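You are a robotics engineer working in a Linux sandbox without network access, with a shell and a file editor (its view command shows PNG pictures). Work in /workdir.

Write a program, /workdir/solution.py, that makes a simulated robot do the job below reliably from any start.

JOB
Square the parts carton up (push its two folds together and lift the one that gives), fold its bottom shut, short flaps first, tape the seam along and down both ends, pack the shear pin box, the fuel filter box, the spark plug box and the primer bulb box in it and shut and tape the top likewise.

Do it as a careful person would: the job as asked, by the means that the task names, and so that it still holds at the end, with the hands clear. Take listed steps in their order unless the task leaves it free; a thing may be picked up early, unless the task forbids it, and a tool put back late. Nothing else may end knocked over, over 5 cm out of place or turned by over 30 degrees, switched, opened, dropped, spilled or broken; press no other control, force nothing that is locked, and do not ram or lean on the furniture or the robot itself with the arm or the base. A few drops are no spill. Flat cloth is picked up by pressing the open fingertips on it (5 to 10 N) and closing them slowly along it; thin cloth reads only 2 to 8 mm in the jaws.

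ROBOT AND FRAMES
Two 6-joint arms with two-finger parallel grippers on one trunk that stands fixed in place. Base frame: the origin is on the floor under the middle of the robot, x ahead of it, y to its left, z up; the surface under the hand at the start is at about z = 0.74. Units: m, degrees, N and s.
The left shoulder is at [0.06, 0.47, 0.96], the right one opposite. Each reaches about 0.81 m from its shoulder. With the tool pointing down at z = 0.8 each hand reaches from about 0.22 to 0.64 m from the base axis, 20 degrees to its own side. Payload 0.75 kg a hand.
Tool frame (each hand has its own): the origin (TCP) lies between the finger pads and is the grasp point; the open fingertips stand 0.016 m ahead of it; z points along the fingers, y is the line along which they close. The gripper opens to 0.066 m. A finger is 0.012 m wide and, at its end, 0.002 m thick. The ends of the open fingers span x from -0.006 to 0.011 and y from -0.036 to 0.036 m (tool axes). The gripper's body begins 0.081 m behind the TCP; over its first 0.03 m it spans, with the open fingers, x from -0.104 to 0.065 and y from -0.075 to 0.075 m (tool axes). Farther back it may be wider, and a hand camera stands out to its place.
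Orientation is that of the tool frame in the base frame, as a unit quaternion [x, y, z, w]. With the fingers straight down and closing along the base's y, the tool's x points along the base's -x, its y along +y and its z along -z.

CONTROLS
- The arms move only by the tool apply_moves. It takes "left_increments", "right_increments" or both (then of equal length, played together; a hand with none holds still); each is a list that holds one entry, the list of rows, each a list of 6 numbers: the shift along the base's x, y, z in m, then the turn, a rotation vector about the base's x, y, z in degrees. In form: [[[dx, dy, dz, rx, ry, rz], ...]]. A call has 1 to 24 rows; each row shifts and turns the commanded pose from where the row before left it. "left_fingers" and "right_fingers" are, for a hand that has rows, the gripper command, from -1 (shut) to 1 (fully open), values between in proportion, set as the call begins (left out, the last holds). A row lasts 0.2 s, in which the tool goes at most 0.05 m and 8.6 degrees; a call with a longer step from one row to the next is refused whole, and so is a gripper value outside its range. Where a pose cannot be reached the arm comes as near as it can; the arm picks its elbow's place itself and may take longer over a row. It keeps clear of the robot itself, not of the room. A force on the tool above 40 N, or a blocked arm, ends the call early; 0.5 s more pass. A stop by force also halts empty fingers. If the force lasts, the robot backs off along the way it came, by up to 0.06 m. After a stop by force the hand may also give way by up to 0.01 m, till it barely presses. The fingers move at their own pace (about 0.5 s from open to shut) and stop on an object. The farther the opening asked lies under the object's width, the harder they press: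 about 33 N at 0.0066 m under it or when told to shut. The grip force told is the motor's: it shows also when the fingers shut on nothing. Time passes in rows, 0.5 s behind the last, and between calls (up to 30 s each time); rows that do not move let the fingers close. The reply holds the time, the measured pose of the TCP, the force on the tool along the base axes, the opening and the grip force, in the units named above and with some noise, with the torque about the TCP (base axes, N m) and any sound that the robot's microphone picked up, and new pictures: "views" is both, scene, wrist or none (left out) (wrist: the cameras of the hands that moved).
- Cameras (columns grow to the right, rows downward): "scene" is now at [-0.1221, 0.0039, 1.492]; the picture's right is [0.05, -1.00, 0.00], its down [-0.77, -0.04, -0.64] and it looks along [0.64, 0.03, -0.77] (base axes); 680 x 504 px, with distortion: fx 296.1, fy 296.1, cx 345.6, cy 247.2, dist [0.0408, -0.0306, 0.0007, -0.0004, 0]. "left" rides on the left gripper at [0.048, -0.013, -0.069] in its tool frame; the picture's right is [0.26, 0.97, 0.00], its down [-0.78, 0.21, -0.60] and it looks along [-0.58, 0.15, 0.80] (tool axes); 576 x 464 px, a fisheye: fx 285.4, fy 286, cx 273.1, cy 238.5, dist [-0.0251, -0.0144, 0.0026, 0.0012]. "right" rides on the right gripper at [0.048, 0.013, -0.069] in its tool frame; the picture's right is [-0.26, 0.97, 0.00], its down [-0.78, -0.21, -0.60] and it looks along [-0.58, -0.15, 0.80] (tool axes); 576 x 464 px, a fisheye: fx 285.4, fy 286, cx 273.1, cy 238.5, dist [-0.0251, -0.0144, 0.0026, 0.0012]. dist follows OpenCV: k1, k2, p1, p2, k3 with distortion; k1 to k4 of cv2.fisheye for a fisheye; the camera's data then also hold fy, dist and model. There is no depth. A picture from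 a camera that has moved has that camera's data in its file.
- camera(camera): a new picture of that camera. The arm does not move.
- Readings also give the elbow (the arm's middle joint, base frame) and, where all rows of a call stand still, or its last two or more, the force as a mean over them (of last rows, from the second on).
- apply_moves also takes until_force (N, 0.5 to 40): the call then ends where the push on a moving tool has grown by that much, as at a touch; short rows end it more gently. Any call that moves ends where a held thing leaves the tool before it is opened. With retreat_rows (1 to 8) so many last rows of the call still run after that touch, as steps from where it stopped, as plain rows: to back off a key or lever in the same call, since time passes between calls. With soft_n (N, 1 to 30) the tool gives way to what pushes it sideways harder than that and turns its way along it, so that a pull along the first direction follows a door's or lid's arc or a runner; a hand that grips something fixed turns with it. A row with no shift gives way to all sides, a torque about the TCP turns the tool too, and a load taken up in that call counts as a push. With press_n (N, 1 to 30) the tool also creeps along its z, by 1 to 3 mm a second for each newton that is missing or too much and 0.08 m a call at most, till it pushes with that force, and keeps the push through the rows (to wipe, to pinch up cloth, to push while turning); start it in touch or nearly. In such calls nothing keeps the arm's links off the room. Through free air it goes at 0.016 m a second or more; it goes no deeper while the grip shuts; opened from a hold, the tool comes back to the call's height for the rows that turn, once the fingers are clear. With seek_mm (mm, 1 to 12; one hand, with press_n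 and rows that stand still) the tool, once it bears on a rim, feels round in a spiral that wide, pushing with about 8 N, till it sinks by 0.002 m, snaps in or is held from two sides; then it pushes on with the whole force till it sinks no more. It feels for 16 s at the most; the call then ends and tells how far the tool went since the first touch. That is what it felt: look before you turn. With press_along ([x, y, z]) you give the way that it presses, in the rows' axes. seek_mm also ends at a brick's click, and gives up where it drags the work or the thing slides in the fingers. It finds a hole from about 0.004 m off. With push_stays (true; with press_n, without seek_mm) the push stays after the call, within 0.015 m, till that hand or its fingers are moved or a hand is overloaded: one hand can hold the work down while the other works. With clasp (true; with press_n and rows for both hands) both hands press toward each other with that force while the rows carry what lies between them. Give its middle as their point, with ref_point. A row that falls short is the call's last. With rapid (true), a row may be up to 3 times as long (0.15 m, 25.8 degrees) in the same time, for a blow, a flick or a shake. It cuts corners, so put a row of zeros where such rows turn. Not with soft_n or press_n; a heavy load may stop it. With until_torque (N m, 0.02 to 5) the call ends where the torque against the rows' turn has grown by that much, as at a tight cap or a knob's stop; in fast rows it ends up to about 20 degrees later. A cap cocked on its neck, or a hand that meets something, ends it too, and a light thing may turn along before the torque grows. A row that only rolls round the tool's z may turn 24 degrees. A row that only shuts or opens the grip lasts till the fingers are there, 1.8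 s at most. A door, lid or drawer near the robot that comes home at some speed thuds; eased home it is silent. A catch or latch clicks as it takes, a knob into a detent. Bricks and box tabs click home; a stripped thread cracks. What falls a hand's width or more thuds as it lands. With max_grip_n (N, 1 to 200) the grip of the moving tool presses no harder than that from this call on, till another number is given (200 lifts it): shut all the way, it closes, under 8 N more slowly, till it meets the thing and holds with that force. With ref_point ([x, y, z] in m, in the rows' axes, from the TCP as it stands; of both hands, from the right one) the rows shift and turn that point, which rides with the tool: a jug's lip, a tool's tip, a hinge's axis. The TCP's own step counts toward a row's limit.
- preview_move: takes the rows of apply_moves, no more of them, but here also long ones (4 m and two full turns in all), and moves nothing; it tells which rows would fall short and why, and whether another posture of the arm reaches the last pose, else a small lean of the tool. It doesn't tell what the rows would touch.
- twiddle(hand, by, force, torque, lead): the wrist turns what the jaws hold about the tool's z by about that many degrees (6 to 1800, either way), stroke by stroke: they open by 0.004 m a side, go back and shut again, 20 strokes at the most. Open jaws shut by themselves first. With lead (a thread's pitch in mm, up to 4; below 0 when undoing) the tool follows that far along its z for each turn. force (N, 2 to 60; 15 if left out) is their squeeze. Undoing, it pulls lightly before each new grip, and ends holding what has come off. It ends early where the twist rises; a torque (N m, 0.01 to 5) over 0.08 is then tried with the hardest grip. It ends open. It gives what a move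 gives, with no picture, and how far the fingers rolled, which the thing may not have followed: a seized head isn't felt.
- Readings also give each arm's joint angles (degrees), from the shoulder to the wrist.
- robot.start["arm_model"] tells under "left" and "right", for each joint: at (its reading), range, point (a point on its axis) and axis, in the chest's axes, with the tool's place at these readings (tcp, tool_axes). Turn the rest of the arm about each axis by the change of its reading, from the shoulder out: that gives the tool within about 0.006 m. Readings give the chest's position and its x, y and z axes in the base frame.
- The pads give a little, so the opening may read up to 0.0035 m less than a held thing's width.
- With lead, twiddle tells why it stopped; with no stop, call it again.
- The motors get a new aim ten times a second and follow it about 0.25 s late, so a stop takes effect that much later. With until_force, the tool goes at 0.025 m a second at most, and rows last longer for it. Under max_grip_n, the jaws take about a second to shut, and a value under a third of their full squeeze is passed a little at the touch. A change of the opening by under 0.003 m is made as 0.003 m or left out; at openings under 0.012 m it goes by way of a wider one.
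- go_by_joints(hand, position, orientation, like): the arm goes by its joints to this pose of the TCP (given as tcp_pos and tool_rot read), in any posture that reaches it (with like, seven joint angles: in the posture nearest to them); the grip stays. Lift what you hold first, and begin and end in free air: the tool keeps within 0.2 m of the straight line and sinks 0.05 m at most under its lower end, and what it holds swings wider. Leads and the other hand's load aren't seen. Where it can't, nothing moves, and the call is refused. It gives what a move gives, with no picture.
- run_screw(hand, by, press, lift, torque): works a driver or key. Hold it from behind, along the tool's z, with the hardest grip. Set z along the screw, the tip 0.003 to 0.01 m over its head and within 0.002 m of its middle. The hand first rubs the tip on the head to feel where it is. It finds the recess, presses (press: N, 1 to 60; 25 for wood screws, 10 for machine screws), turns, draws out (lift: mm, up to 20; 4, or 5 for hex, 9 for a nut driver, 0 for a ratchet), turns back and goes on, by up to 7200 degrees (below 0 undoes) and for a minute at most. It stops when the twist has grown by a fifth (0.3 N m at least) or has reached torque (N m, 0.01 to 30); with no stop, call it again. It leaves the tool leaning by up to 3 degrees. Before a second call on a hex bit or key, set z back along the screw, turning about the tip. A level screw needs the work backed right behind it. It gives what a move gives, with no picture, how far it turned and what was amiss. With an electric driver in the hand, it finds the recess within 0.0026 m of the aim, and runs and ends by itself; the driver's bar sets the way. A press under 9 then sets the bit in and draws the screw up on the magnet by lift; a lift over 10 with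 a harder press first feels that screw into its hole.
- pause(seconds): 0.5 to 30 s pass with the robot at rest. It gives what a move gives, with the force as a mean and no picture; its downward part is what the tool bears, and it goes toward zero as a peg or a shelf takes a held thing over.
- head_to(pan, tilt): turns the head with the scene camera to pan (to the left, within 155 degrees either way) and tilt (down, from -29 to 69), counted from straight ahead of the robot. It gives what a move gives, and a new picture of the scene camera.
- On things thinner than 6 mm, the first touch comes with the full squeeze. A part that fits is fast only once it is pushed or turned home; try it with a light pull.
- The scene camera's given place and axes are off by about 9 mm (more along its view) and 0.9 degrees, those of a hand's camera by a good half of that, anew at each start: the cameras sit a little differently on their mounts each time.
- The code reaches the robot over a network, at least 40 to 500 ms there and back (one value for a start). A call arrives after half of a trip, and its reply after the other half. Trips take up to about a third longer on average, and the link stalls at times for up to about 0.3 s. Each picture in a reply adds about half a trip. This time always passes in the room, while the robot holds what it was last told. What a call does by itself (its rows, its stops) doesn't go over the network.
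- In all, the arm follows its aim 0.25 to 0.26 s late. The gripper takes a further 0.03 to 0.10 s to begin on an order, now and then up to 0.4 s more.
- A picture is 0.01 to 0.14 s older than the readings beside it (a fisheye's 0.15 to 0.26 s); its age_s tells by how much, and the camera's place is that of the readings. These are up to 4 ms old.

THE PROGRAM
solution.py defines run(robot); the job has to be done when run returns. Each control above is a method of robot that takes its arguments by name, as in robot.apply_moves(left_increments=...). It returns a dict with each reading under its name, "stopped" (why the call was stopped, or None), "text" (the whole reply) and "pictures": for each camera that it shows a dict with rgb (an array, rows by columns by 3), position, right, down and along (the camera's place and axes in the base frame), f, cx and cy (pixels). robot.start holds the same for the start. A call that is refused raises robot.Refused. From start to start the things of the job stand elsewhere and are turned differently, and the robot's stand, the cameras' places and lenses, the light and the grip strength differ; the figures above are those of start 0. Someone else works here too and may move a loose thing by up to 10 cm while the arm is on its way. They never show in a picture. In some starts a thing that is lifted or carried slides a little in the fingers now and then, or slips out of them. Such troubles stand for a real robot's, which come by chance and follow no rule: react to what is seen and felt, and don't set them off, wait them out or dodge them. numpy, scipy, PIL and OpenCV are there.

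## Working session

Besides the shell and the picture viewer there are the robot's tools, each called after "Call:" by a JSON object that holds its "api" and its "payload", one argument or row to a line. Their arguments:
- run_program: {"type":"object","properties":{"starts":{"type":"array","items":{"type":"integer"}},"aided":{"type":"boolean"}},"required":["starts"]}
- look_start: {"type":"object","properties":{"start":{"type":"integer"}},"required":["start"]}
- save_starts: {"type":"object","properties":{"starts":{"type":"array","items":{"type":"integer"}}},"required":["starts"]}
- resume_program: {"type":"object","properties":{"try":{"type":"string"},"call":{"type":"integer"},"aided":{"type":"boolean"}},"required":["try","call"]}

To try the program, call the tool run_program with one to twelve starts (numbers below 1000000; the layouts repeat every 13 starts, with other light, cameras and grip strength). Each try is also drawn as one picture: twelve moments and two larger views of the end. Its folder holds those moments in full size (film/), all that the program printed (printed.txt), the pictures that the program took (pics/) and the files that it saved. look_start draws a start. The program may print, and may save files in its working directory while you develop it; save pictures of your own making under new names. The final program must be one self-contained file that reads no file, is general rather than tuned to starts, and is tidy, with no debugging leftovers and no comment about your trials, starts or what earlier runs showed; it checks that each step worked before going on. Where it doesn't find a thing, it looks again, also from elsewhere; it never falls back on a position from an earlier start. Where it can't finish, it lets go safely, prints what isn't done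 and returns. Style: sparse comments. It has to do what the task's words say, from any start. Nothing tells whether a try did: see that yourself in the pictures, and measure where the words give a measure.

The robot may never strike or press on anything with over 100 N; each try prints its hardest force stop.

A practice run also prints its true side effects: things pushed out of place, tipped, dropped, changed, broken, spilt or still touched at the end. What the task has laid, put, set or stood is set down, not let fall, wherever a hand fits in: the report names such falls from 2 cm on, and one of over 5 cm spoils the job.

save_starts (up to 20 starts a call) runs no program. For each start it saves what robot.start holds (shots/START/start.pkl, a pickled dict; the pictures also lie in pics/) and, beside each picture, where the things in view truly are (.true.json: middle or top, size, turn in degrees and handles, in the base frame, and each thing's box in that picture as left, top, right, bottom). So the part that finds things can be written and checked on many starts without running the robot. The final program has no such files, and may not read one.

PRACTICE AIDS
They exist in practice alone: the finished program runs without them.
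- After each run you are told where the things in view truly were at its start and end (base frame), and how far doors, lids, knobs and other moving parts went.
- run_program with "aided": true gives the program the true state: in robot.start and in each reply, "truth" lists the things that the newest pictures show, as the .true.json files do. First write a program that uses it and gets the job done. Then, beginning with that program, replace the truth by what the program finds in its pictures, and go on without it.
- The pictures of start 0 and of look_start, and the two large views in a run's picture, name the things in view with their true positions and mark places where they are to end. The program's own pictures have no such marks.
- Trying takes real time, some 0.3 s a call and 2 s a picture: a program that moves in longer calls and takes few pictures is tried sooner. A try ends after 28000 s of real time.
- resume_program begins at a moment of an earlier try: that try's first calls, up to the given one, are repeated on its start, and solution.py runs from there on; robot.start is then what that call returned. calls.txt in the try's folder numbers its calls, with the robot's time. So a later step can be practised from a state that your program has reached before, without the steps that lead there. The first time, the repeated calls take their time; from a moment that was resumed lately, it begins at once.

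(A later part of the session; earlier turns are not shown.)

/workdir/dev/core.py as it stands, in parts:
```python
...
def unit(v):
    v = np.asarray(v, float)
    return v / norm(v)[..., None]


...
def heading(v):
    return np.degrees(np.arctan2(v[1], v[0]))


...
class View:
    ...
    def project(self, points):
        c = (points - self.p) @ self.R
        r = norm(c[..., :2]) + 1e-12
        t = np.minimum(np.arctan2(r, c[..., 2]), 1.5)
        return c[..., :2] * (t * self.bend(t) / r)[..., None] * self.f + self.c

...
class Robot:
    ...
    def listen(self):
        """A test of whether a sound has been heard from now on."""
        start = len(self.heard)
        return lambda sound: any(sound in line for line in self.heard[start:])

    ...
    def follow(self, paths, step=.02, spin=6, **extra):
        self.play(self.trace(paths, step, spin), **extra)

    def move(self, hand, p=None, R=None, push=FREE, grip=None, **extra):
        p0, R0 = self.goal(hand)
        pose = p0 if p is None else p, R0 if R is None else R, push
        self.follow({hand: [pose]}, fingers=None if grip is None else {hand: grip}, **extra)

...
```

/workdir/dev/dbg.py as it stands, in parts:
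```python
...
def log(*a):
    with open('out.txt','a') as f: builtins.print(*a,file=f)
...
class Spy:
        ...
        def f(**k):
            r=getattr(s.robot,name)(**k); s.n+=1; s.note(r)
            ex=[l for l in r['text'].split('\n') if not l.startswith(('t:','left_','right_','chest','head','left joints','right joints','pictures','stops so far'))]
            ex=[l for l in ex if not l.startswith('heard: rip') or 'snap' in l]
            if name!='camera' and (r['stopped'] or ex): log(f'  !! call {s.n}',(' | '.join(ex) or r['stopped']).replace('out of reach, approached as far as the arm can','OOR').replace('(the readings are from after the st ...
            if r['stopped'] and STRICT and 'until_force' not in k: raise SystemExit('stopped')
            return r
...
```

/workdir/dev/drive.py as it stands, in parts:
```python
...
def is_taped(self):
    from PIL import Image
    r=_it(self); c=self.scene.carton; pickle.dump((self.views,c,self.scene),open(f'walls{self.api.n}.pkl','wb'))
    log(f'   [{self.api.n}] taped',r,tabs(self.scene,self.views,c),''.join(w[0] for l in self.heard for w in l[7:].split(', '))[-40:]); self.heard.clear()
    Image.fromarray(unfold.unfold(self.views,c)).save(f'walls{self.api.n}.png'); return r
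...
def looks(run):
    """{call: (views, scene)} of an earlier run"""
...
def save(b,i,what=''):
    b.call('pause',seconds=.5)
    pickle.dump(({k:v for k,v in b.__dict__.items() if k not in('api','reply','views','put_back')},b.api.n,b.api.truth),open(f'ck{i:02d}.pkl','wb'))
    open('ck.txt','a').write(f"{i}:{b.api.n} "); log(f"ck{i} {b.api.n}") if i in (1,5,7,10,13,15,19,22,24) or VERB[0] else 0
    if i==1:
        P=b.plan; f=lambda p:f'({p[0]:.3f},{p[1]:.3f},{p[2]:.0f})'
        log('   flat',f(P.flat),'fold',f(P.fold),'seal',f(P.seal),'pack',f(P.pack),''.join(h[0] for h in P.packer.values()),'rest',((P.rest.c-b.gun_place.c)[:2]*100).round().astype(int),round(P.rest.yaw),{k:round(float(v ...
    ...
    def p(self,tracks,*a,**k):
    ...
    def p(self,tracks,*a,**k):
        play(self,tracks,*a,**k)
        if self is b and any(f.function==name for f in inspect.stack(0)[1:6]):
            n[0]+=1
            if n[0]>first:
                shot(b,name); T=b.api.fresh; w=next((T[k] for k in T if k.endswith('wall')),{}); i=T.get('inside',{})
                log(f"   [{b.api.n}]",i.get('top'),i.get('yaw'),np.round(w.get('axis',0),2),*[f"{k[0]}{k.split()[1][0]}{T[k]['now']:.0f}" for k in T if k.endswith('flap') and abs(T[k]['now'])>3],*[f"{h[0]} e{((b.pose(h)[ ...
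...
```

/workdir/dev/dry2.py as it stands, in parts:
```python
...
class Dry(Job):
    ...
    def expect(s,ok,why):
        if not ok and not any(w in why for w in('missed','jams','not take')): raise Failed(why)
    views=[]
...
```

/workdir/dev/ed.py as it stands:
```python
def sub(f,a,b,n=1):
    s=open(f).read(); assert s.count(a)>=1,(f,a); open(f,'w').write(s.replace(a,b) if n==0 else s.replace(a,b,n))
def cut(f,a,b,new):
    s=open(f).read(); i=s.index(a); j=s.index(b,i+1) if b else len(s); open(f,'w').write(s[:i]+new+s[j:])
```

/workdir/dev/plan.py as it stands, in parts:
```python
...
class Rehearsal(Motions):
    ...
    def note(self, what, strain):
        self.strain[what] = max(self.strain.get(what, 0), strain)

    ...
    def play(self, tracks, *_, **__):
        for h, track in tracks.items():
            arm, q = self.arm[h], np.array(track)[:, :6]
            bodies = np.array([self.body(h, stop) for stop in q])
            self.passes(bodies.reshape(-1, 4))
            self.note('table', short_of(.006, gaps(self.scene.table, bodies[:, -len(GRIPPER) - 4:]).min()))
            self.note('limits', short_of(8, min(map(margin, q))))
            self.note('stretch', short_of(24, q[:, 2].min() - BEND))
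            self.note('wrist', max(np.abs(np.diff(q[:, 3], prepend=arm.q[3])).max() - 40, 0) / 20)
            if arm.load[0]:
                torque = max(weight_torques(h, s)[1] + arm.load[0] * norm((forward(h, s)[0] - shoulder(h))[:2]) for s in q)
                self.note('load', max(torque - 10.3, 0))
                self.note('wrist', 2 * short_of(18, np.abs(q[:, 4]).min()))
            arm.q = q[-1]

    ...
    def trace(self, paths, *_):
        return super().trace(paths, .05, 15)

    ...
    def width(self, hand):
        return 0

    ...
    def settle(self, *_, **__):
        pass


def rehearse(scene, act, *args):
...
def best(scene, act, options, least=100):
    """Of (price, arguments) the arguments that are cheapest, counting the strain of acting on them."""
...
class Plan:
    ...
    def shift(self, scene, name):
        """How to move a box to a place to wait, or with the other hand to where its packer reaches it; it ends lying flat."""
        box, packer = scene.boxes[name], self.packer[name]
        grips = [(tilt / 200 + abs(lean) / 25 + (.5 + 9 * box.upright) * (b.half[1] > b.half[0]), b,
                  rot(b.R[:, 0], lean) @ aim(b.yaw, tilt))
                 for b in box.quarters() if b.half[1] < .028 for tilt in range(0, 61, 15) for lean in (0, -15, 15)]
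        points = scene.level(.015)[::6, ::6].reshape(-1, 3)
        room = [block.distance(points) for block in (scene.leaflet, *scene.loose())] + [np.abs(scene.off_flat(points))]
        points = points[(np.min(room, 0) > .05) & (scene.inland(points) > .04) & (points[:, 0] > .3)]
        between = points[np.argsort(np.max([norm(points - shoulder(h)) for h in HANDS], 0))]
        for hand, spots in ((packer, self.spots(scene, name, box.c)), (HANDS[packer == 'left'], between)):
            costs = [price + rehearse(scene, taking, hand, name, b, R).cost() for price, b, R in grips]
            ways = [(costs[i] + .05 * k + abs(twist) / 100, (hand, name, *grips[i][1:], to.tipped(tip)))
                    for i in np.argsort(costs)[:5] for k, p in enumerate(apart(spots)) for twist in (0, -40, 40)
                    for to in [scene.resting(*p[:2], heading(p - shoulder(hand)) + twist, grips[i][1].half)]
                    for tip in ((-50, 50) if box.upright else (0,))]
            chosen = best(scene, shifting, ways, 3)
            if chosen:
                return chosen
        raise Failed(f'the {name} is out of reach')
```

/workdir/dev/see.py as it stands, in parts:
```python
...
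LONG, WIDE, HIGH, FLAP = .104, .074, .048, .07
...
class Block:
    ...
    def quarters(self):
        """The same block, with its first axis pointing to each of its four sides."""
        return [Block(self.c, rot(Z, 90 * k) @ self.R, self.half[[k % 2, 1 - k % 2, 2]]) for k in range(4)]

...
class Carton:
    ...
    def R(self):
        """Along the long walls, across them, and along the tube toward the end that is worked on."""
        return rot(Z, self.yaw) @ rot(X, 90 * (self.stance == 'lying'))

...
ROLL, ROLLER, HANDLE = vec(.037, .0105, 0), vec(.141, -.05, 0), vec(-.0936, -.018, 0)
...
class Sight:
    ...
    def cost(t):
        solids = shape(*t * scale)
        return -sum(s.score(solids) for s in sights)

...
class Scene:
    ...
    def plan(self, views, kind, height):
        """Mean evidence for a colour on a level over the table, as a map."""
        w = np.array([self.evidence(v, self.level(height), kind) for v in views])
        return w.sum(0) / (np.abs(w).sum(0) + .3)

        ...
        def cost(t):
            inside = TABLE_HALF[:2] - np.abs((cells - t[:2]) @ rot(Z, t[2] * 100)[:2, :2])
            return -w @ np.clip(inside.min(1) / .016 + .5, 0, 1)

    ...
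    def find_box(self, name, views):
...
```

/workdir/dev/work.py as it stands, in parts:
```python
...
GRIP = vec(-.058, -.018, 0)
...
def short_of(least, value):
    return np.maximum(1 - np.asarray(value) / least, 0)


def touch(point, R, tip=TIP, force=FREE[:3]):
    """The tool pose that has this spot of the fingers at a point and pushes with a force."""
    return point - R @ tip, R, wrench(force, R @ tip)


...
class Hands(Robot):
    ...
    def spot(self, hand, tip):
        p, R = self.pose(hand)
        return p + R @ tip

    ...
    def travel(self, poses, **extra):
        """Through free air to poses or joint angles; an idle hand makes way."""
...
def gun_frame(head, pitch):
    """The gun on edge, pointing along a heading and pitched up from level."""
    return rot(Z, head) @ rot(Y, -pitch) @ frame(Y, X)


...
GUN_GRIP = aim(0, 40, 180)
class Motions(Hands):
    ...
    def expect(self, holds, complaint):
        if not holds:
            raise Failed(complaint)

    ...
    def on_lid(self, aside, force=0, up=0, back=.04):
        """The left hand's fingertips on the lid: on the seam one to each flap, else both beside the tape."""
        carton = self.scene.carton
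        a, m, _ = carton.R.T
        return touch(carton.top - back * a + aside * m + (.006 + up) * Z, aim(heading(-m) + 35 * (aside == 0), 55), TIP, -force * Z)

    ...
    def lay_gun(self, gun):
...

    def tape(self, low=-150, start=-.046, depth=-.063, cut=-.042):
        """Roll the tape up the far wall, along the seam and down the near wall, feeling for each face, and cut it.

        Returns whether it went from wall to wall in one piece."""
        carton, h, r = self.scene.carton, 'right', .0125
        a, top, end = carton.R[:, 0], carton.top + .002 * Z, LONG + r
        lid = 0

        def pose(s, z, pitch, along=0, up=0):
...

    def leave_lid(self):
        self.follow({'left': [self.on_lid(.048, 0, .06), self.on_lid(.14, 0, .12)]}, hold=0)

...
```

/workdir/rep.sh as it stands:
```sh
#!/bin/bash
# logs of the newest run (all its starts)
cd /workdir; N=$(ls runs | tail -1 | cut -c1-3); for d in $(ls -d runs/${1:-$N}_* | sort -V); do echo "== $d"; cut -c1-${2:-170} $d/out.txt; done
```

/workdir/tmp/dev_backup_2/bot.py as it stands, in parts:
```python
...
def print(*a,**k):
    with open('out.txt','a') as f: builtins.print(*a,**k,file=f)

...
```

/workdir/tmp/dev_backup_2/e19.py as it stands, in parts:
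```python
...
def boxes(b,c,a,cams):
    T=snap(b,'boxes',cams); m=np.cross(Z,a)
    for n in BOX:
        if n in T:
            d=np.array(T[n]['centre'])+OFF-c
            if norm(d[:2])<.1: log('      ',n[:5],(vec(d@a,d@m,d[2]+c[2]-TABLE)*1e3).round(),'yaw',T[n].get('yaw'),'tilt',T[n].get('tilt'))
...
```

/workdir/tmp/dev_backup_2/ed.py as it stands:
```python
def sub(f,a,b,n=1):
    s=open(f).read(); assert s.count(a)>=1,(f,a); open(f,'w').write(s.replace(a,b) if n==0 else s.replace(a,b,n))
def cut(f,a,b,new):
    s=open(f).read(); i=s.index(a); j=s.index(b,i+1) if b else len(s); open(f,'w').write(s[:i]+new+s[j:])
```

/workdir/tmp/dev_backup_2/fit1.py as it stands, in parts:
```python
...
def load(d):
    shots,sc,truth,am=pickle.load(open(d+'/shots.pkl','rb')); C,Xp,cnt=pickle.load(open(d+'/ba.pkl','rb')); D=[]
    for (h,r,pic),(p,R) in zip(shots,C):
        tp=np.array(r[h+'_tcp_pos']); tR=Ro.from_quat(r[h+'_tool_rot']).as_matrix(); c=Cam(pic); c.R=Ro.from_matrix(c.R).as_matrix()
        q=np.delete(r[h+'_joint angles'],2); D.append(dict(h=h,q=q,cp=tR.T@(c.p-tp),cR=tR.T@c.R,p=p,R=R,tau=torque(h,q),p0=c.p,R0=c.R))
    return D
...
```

```bash
cd /workdir/dev && cat > /tmp/e2.py <<'EOF'
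from ed import *
cut('work.py',"    def tape(self","    def leave_lid(",'''    def tape(self, low=-150, start=-.04, depth=-.064, cut=-.052):
        """Roll the tape up the far wall, along the seam and down the near wall, feeling for each face, and cut it.

        Returns whether it went from wall to wall in one piece."""
        carton, h, r = self.scene.carton, 'right', .0125
        a, top, end = carton.R[:, 0], carton.top + .002 * Z, LONG + r
        lid = twist = 0

        def roller():
            return rot(Z, -twist) @ (ROLLER - GRIP) @ GUN_GRIP

        def pose(s, z, pitch, along=0, up=0):
            return touch(top + s * a + (z + lid) * Z, gun_frame(heading(-a), pitch) @ GUN_GRIP, roller(), along * a + up * Z)

        def where():
            return ((self.spot(h, roller()) - top) @ carton.R)[::2]

        def roll(*stops):
            """Returns where the roller has got to, along the seam and in height."""
            self.follow({h: [pose(*stop) for stop in stops]}, step=.006, spin=3)
            self.expect(self.width(h) > .016, 'the tape gun has left the hand')
            return where()

        def along_lid(s, pitch, drag=-2):
            got, height = roll((s, r, pitch, drag, -8))
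            self.expect(abs(got - s) < .016 and abs(height - r) < .02, 'the roller is caught')
            return height - r

        def meet_wall(s, z, pitch, way):
            """Inward till the roller bears firmly. On the way the gun may twist by 9 degrees, which pries the jaws open."""
            nonlocal twist
            heard, lowest, met, firm, free = self.listen(), np.inf, None, 0, 8
            while free and firm < 2:
                got, height = roll((s, z, pitch, 2.5 * way))
                if height - lowest > .005 or (s - got) * way > .011:
                    break
                more = np.clip((self.width(h) - shut - .0002) / .00016, abs(twist), 9) - abs(twist)
                twist += way * more
                lost, lowest = abs(where()[0] - got), min(lowest, height)
                if not met and (more and free < 8 or heard('rip') and way < 0):
                    met = s, got
                elif met:
                    firm = 0 if more else firm + 1
                free -= not met
                s += way * (.004 * (firm < 2) - lost)
            return s, *(met or (s, got))

        self.move('left', *self.on_lid(0, 15))
        self.travel({h: pose(end + .02, .02, -100)}, hold=0)
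        self.move(h, *pose(end + .014, start, -100))
        self.settle(h)
        on_the_way, shut = self.listen(), self.width(h)
        s, touching, got = meet_wall(end, start, -100, -1)
        roll((s, start + .006, -100, -3, 1.5), (s, 0, -100, -3, 1.5))
        twist, landing = 0, np.clip(got - .017, .085, .1)
        roll((touching, .004, -100, -3, 1.5), (landing + .004, .024, -100, -2, 1), (landing, .022, -100))
        for _ in range(2):
            lid = along_lid(landing, -100, -1)
        heard = self.listen()
        for drag in (-2, 0):
            lid = along_lid(.035, -90, drag)
        self.expect(heard('rip'), 'the tape does not take')
        self.follow({'left': [self.on_lid(0), self.on_lid(0, 0, .015), self.on_lid(.048, 0, .015),
                              self.on_lid(.048), self.on_lid(.048, 18)]}, step=.008)
        for s in (-.02, -.075):
            lid = along_lid(s, -90)
        roll((-.078, r, -110, 0, -7), (-.078, r - .003, low, 0, -8))
        for s in -end - vec(.005, .013, .021):
            if roll((s, r - .003, low, -1, -8), (s, -.01, low))[1] < lid:
                break
        s = meet_wall(s + .006, -.01, low, 1)[0]
        whole = not on_the_way('snap')
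        self.expect(roll((s, -.02, low, 3, -1), (s + .002, -.032, low, 3, -1))[1] < lid - .018, 'the roller is caught')
        roll((s + .004, depth, low, 3, -1))
        heard = self.listen()
        for pitch in range(low, -107, 6):
            if not heard('snap'):
                roll((s + .002, cut, pitch, 3))
        twist = 0
        roll((s - .016, -.042, -125), (s - .04, -.042, -120), (s - .04, .04, -115))
        return whole

''')
EOF
PYTHONPATH=.:$PYTHONPATH python3 /tmp/e2.py; cat > x3.py <<'EOF'
from drive import *
import drive
def trial(b):
    w=b.tape(); log('whole',w); b.lay_gun(b.plan.rest); b.leave_lid(); b.is_taped()
    raise KeyError('probe done')
EOF
python3 - <<'EOF'
import re
s=open('/workdir/dev/work.py').read()
print(s.count('gun_pose'))
EOF
echo '{"run":"089","ck":90,"step":12,"stop":13,"replan":"import x3; x3.trial(b)"}' > cfg.json
cat > ../tp.sh <<'EOF'
#!/bin/bash
# tape calls of a run, tersely
grep "meet_wall\|tape:\|along_lid" /workdir/runs/$1/trace.txt | grep "|r" | awk '{split($2,f,/[:<]/); printf "%s %s %s %s %s%s%s; ", $1,substr(f[1],1,1),$5,$7,$8,$9,$10}'; echo
EOF
chmod +x ../tp.sh
```

```text
2
```

Call:
{"api": "resume_program", "payload": {
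  "try": "089_start5",
  "call": 319,
  "aided": true
}}

```text
start 5: the program ran to its end; ended at 730 s after 62 calls; force stops 0; side effects: none; picture: runs/090_start5/film.png
truly, at the start (base frame, m): parts carton middle [0.328, -0.05, 0.742], turned -83.0 degrees; shear pin box middle [0.329, -0.326, 0.752], turned 30.0 degrees; parts carton inside top [0.286, -0.055, 0.813], turned -83.0 degrees; fuel filter box middle [0.552, 0.014, 0.758], turned 143.0 degrees; spark plug box middle [0.337, 0.166, 0.753], turned -57.0 degrees; primer bulb box middle [0.56, -0.271, 0.756], turned 113.0 degrees; parts carton right top flap middle [0.428, -0.209, 0.744], turned to -0.0 degrees (shut 90.0, open 0.0); parts carton left wall middle [0.324, -0.02, 0.748], turned to 2.0 degrees (shut 90.0, open 0.0); parts carton right wall middle [0.348, -0.219, 0.744], turned to 2.0 degrees (shut 90.0, open 0.0); parts carton left top flap middle [0.404, -0.011, 0.748], turned to 0.0 degrees (shut 90.0, open 0.0); red tape gun middle [0.456, -0.523, 0.769], turned 17.0 degrees; parts carton back top flap middle [0.428, -0.179, 0.751], turned to 0.0 degrees (shut 90.0, open 0.0); parts carton back wall middle [0.345, -0.189, 0.751], turned to 178.0 degrees (shut 90.0, open 0.0); parts carton front top flap middle [0.411, -0.04, 0.742], turned to 0.0 degrees (shut 90.0, open 0.0); parts carton left bottom flap middle [0.245, -0.03, 0.748], turned to 0.0 degrees (shut 90.0, open 0.0); parts carton right bottom flap middle [0.269, -0.229, 0.744], turned to -0.0 degrees (shut 90.0, open 0.0)
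truly, at the end (base frame, m): parts carton middle [0.409, 0.019, 0.859], turned 157.0 degrees; shear pin box middle [0.516, -0.362, 0.752], turned 13.0 degrees; parts carton inside top [0.382, -0.047, 0.901], turned 157.0 degrees; fuel filter box middle [0.565, 0.293, 0.758], turned 161.0 degrees; spark plug box middle [0.311, 0.293, 0.753], turned -35.0 degrees; primer bulb box middle [0.595, -0.282, 0.756], turned 18.0 degrees; parts carton right bottom flap middle [0.322, -0.022, 0.9], turned to 95.6 degrees (shut 90.0, open 0.0); parts carton right wall middle [0.289, -0.009, 0.859], turned to 90.9 degrees (shut 90.0, open 0.0); parts carton front bottom flap middle [0.396, -0.014, 0.907], turned to 90.6 degrees (shut 90.0, open 0.0); parts carton back bottom flap middle [0.37, -0.082, 0.907], turned to 90.6 degrees (shut 90.0, open 0.0); parts carton right top flap middle [0.29, -0.009, 0.779], turned to 1.0 degrees (shut 90.0, open 0.0); parts carton back wall middle [0.356, -0.114, 0.859], turned to 89.1 degrees (shut 90.0, open 0.0); parts carton front top flap middle [0.409, 0.018, 0.775], turned to 1.9 degrees (shut 90.0, open 0.0); parts carton back top flap middle [0.356, -0.114, 0.775], turned to 0.5 degrees (shut 90.0, open 0.0)
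truly, parts that move: parts carton right top flap turns from 90 (shut) to 0 (open) degrees: -0 at the start, -0 to 1.1 on the way, 1 at the end; parts carton left wall turns from 90 (shut) to 0 (open) degrees: 2 at the start, 2 to 90.9 on the way, 90.9 at the end; parts carton right wall turns from 90 (shut) to 0 (open) degrees: 2 at the start, 2 to 91.1 on the way, 90.9 at the end; parts carton left top flap turns from 90 (shut) to 0 (open) degrees: 0 at the start, -1.3 to 0 on the way, -1.3 at the end; parts carton back top flap turns from 90 (shut) to 0 (open) degrees: 0 at the start, 0 to 4.3 on the way, 0.5 at the end; parts carton back wall turns from 90 (shut) to 0 (open) degrees: 178 at the start, 88.9 to 178 on the way, 89.1 at the end; parts carton front top flap turns from 90 (shut) to 0 (open) degrees: 0 at the start, -0.4 to 2.9 on the way, 1.9 at the end; parts carton left bottom flap turns from 90 (shut) to 0 (open) degrees: 0 at the start, 0 to 96.7 on the way, 96.7 at the end
```

```bash
cd /workdir; ./rep.sh "" 220 | grep -v "!! call"; ./tp.sh 090_start5
```

```text
== runs/090_start5
whole True
   [380] taped True ##########........ #################. 1.00 rrrrrrrrrrrrrrrs
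FAILED  | 'probe done' | trial:5 < <module>:1 < go:93 < run:74
[381] at l [ 314  335 1056] e[ 2  5 -5] F[-3  1 -4] w66 | r [235  26 968] e[ 3 -3 10] F[ 0 -1 -1] w66
[321] t e-2,-1,3 w21.9 ; [322] t e1,1,-1 w21.9 ; [323] s e0,1,-1 w21.9 ; [324] s e0,0,0 w21.9 ; [325] m e-1,0,-1 w21.9 ; [326] m e1,-2,-3 w21.9 ; [327] m e2,-3,-2 w21.9 ; [328] m e1,-3,-4 w22.0 ; [329] m e1,-4,-2 w22.0 ; [330] m e3,-3,-2 w22.2 ; [331] m e2,-4,-2 w22.8 rip; [332] m e3,-3,-2 w23.0 ; [333] m e3,-4,-1 w23.2 ; [334] m e5,-5,-1 w23.4 ; [335] t e-3,0,8 w23.4 rip; [336] t e0,-3,2 w21.9 ; [337] a e-5,-2,-2 w21.9 rip; [338] a e-4,-2,0 w21.9 ; [339] a e-5,-2,-1 w21.9 rip; [340] a e-4,-2,-1 w21.9 ; [342] a e-5,-2,-1 w21.9 rip,rip; [343] a e-4,-2,-1 w21.9 rip,rip; [344] t e58,-24,51 w21.9 rip,rip; [345] t e0,-1,1 w22.0 rip; [346] t e-1,0,11 w21.9 rip; [347] m e1,-1,7 w21.9 ; [348] m e-1,0,7 w21.9 ; [349] m e-2,0,7 w22.0 ; [350] m e-2,0,6 w22.6 ; [351] m e-2,-1,6 w23.4 ; [352] m e-2,0,4 w23.8 ; [353] m e-3,1,5 w23.9 ; [354] m e-4,1,6 w24.5 rip; [355] t e-3,0,9 w24.9 rip; [356] t e-4,0,9 w25.1 rip; [357] t e-2,0,5 w25.3 ; [358] t e-2,2,5 w25.5 snap; [359] t e1,-2,2 w23.2 ; [360] t e1,-2,3 w23.2 ; 
```

```bash
cd /workdir/dev && cat > /tmp/t.py <<'EOF'
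from drive import *
from PIL import Image
L=looks('088_start5'); ims=[]
for n,(vs,s) in L.items():
    if 295<n<315 and s.gun:
        for v in vs:
            if v.hand=='right' and v.rgb is not None:
                g=s.gun; d=unit(g.c-v.p)
                if d@v.R[:,2]>.6:
                    u,w=np.meshgrid(np.arange(-.06,.18,.0005),np.arange(.08,-.08,-.0005))
                    P=g.c+np.dstack([u,w,0*u-.026])@g.R.T
                    im=cv2.remap(v.rgb,v.project(P).astype(np.float32),None,cv2.INTER_CUBIC)
                    px=lambda p:(int((p[0]+.06)/.0005),int((.08-p[1])/.0005))
                    cv2.circle(im,px(ROLLER),25,(0,255,0),1); cv2.circle(im,px(ROLL),104,(0,255,0),1)
                    ims.append(im); builtins.print(n,(d@g.R).round(2))
Image.fromarray(np.hstack(ims[:3])).save('../tmp/m.png')
EOF
PYTHONPATH=.:$PYTHONPATH python3 /tmp/t.py
```

```text
306 [ 0.42  0.49 -0.77]
310 [ 0.44  0.17 -0.88]
```

View /workdir/tmp/m.png

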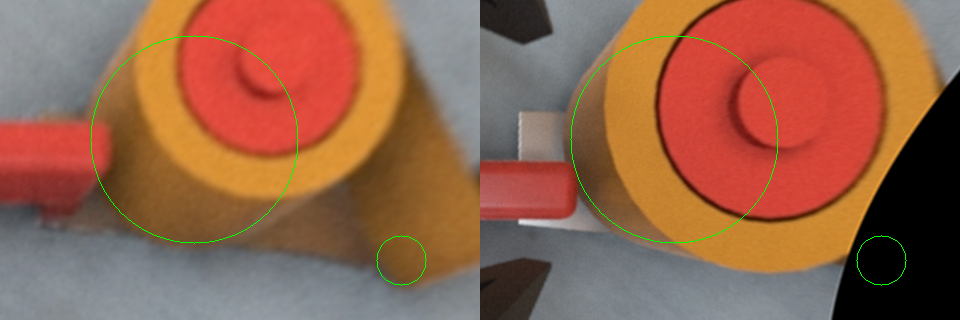

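```bash
cd /workdir/dev && cat > /tmp/e3.py <<'EOF'
from ed import *
sub('work.py',"start=-.04, depth","start=-.046, depth")
sub('work.py',"""        on_the_way, shut = self.listen(), self.width(h)
        s, touching, got = meet_wall(end, start, -100, -1)
        roll((s, start + .006, -100, -3, 1.5), (s, 0, -100, -3, 1.5))
""","""        shut = self.width(h)
        s, touching, got = meet_wall(end, start, -100, -1)
        roll((s, start + .004, -100, -3, 1.5), (s, -.03, -100, -3, 1.5))
        on_the_way = self.listen()
        roll((s, 0, -100, -3, 1.5))
""")
EOF
PYTHONPATH=.:$PYTHONPATH python3 /tmp/e3.py; grep "\[15[0-9]\]\|\[16[0-2]\]" ../runs/088_start3/trace.txt | cut -c1-110; cat > /tmp/t.py <<'EOF'
from drive import *
L=looks('088_start3'); st,_,_=pickle.load(open('../runs/088_start3/ck04.pkl','rb')); P=st['plan']; name='primer bulb box'
for n,(vs,s) in L.items():
    if 140<n<170:
        b=s.boxes[name]; builtins.print(n,[v.hand for v in vs],b.c,round(b.yaw),b.half)
        if vs[0].rgb is not None:
            f=s.find_box(name,vs); builtins.print('   ->',f and (f.c,round(f.yaw),f.half))
s.handled=None; s.boxes[name]=f
w=P.shift(s,name); builtins.print(w[0],w[2].yaw,w[3][:,2],w[4].c,rehearse(s,shifting,*w).strain)
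EOF
PYTHONPATH=.:$PYTHONPATH python3 /tmp/t.py
```

```text
[150] settle:352<take_box:210 |l q35,69,31,-12,49,51 e2,0,-3 F10,-6,-2 w56.1 
[152] withdraw:66<persist:37 |l q35,69,31,-12,48,51 e0,0,-2 F10,-7,-1 w56.1 |r q37,45,44,7,69,-19 e1,0,2 F1,0,
[153] let_go:191<withdraw:77 |r q37,45,44,7,69,-19 e1,0,2 F-4,-2,-2 w66.0 
[154] rise:57<withdraw:78 |r q37,27,44,7,69,-19 e0,-1,6 F-2,-2,-3 w66.0 
[155] anchor:268<rise:58 |r q37,27,45,7,68,-19 e0,0,0 F8,6,6 w66.0 
[156] let_go:191<withdraw:77 |l q35,69,31,-12,48,51 e0,0,-3 F-11,8,0 w66.0 
[157] rise:57<withdraw:78 |l q35,53,29,-12,50,50 e4,0,-7 F14,-10,3 w66.0 
[158] anchor:268<rise:58 |l q35,53,30,-12,49,50 e2,1,-14 F19,-13,3 w66.0 
[159] watch:145<look_at:99 |l q27,29,67,5,71,-19 e0,3,-2 F-2,0,-1 w66.0 |r q37,44,46,7,68,-19 e-1,-2,2 F-9,-7,
142 ['left', 'right'] [0.6581 0.0897 0.7548] 4 [0.026 0.018 0.016]
   -> (array([0.6564, 0.0903, 0.7548]), -175, array([0.026, 0.018, 0.016]))
146 ['left'] [0.6564 0.0903 0.7548] 5 [0.026 0.018 0.016]
   -> (array([0.6578, 0.0897, 0.7548]), 6, array([0.026, 0.018, 0.016]))
162 ['left', 'right'] [0.6578 0.0897 0.7548] 6 [0.026 0.018 0.016]
   -> (array([0.6565, 0.0911, 0.7548]), -174, array([0.026, 0.018, 0.016]))
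166 ['left'] [0.6565 0.0911 0.7548] 6 [0.026 0.018 0.016]
   -> (array([0.6579, 0.0896, 0.7548]), 6, array([0.026, 0.018, 0.016]))Traceback (most recent call last):
  File "/tmp/t.py", line 9, in <module>
    w=P.shift(s,name); builtins.print(w[0],w[2].yaw,w[3][:,2],w[4].c,rehearse(s,shifting,*w).strain)
  File "/workdir/dev/plan.py", line 299, in shift
    raise Failed(f'the {name} is out of reach')
core.Failed: the primer bulb box is out of reach
```

```bash
cd /workdir/dev && cat > /tmp/t.py <<'EOF'
from drive import *
L=looks('088_start3'); name='primer bulb box'; vs,s=L[166]; s.handled=None
box=s.boxes[name]
for h in HANDS:
  for b in box.quarters():
    for tilt in (30,37,45,52,60):
      for lean in (-25,-15,0,15,25):
        t=rehearse(s,taking,h,name,b,rot(b.R[:,0],lean)@aim(b.yaw,tilt))
        if t.cost()<6: builtins.print(h,round(b.yaw),b.half[1],tilt,lean,{k:round(float(v),1) for k,v in t.strain.items() if v>.1})
EOF
PYTHONPATH=.:$PYTHONPATH python3 /tmp/t.py | head -40
```

```text
left 6 0.018 30 -25 {'limits': 0.2}
left 6 0.018 30 -15 {'limits': 0.9, 'stretch': 0.1}
left 6 0.018 37 -25 {}
left 6 0.018 37 -15 {'limits': 0.5}
left 6 0.018 45 -25 {}
left 6 0.018 45 -15 {'limits': 0.3}
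left 6 0.018 52 -25 {}
left 6 0.018 52 -15 {'limits': 0.3}
left 6 0.018 60 -25 {'table': 1.3, 'limits': 0.3}
left 6 0.018 60 -15 {'table': 1.3, 'limits': 0.6}
left -84 0.026 30 25 {'limits': 0.4}
left -84 0.026 37 25 {'limits': 0.4}
left -84 0.026 45 25 {'limits': 0.5}
left -84 0.026 52 25 {'limits': 0.7}
```

```bash
cd /workdir/dev && cat > /tmp/e4.py <<'EOF'
from ed import *
sub('plan.py',"            self.note('limits', short_of(8, min(map(margin, q))))\n","            self.note('limits', short_of(8, min(map(margin, q))) + 3 * short_of(3, min(map(margin, q))))\n")
sub('plan.py',"for lean in (0, -15, 15)]","for lean in (0, -15, 15, -25, 25)]")
sub('plan.py',"""        for hand, spots in ((packer, self.spots(scene, name, box.c)), (HANDS[packer == 'left'], between)):
""","""        moves = (packer, self.spots(scene, name, box.c)), (HANDS[packer == 'left'], between), (packer, between)
        for least, (hand, spots) in product((3, 12), moves):
""")
sub('plan.py',"best(scene, shifting, ways, 3)","best(scene, shifting, ways, least)")
EOF
PYTHONPATH=.:$PYTHONPATH python3 /tmp/e4.py; cat > /tmp/t.py <<'EOF'
from drive import *
L=looks('088_start3'); st,_,_=pickle.load(open('../runs/088_start3/ck04.pkl','rb')); P=st['plan']; name='primer bulb box'
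for n in (142,146,162,166):
    vs,s=L[n]; s.handled=None; t=time.time()
    w=P.shift(s,name); builtins.print(w[0],round(w[2].yaw),w[3][:,2],w[4].c,{k:round(float(v),1) for k,v in rehearse(s,shifting,*w).strain.items() if v>.1},round(time.time()-t))
EOF
PYTHONPATH=.:$PYTHONPATH python3 /tmp/t.py; sed -i "s/if not ok and not any(w in why for w in('missed','jams','not take'))/if not ok and not any(w in why for w in('missed','jams','not take','caught'))/" dry2.py;  (NEW=1 python3 dry2.py 3 7 10 > /tmp/a.txt 2>&1 & NEW=1 python3 dry2.py 6 9 11 12 > /tmp/b.txt 2>&1; wait); grep -hv "^      \|not come out" /tmp/a.txt /tmp/b.txt | cut -c1-220
```

```text
left 4 [ 0.5237 -0.3312 -0.7849] [0.356  0.584  0.7548] {'limits': 0.3, 'wrist': 0.2} 0
left 5 [ 0.5325 -0.3169 -0.7849] [0.356  0.584  0.7548] {'limits': 0.2, 'wrist': 0.5} 0
left 6 [ 0.5363 -0.3104 -0.7849] [0.356  0.584  0.7548] {'leaflet': 0.1, 'limits': 0.3} 0
left 6 [ 0.5347 -0.3132 -0.7849] [0.356  0.584  0.7548] {'limits': 0.2, 'wrist': 0.5} 0
layout 3
   flat (0.450,-0.030,-90) fold (0.390,0.020,-90) seal (0.410,-0.010,-22) pack (0.385,0.020,0) llll rest [-10  -6] -10 {'table': 1.9}
   64s
layout 7
   flat (0.450,-0.030,-90) fold (0.390,0.000,-90) seal (0.380,-0.050,-22) pack (0.385,0.000,0) rrll rest [0 0] -35 {'table': 2.0}
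   60s
layout 10
   flat (0.435,-0.030,-90) fold (0.390,0.000,-90) seal (0.380,-0.050,-22) pack (0.385,0.000,0) rrll rest [2 0] -40 {'table': 1.4}
   35s
layout 6
   flat (0.450,-0.010,-90) fold (0.405,0.020,-90) seal (0.410,0.010,-22) pack (0.400,0.060,0) llll rest [-12  -4] -8 {'leaflet': 0.5, 'edge': 1.1, 'table': 1.9, 'limits': 0.5, 'load': 0.5}
   85s
layout 9
   flat (0.435,-0.010,-90) fold (0.390,0.000,-90) seal (0.365,-0.010,-22) pack (0.385,0.000,0) rrll rest [0 0] -33 {'leaflet': 1.0, 'platform': 0.3, 'table': 1.6}
   61s
layout 11
   flat (0.435,-0.030,-90) fold (0.390,0.000,-90) seal (0.380,-0.050,-22) pack (0.385,0.000,0) rrll rest [ 2 -2] -30 {'table': 1.7}
   50s
layout 12
   flat (0.435,-0.030,-90) fold (0.390,0.000,-90) seal (0.395,-0.050,-22) pack (0.385,0.000,0) rrll rest [0 0] -36 {'table': 1.2}
   27s
```

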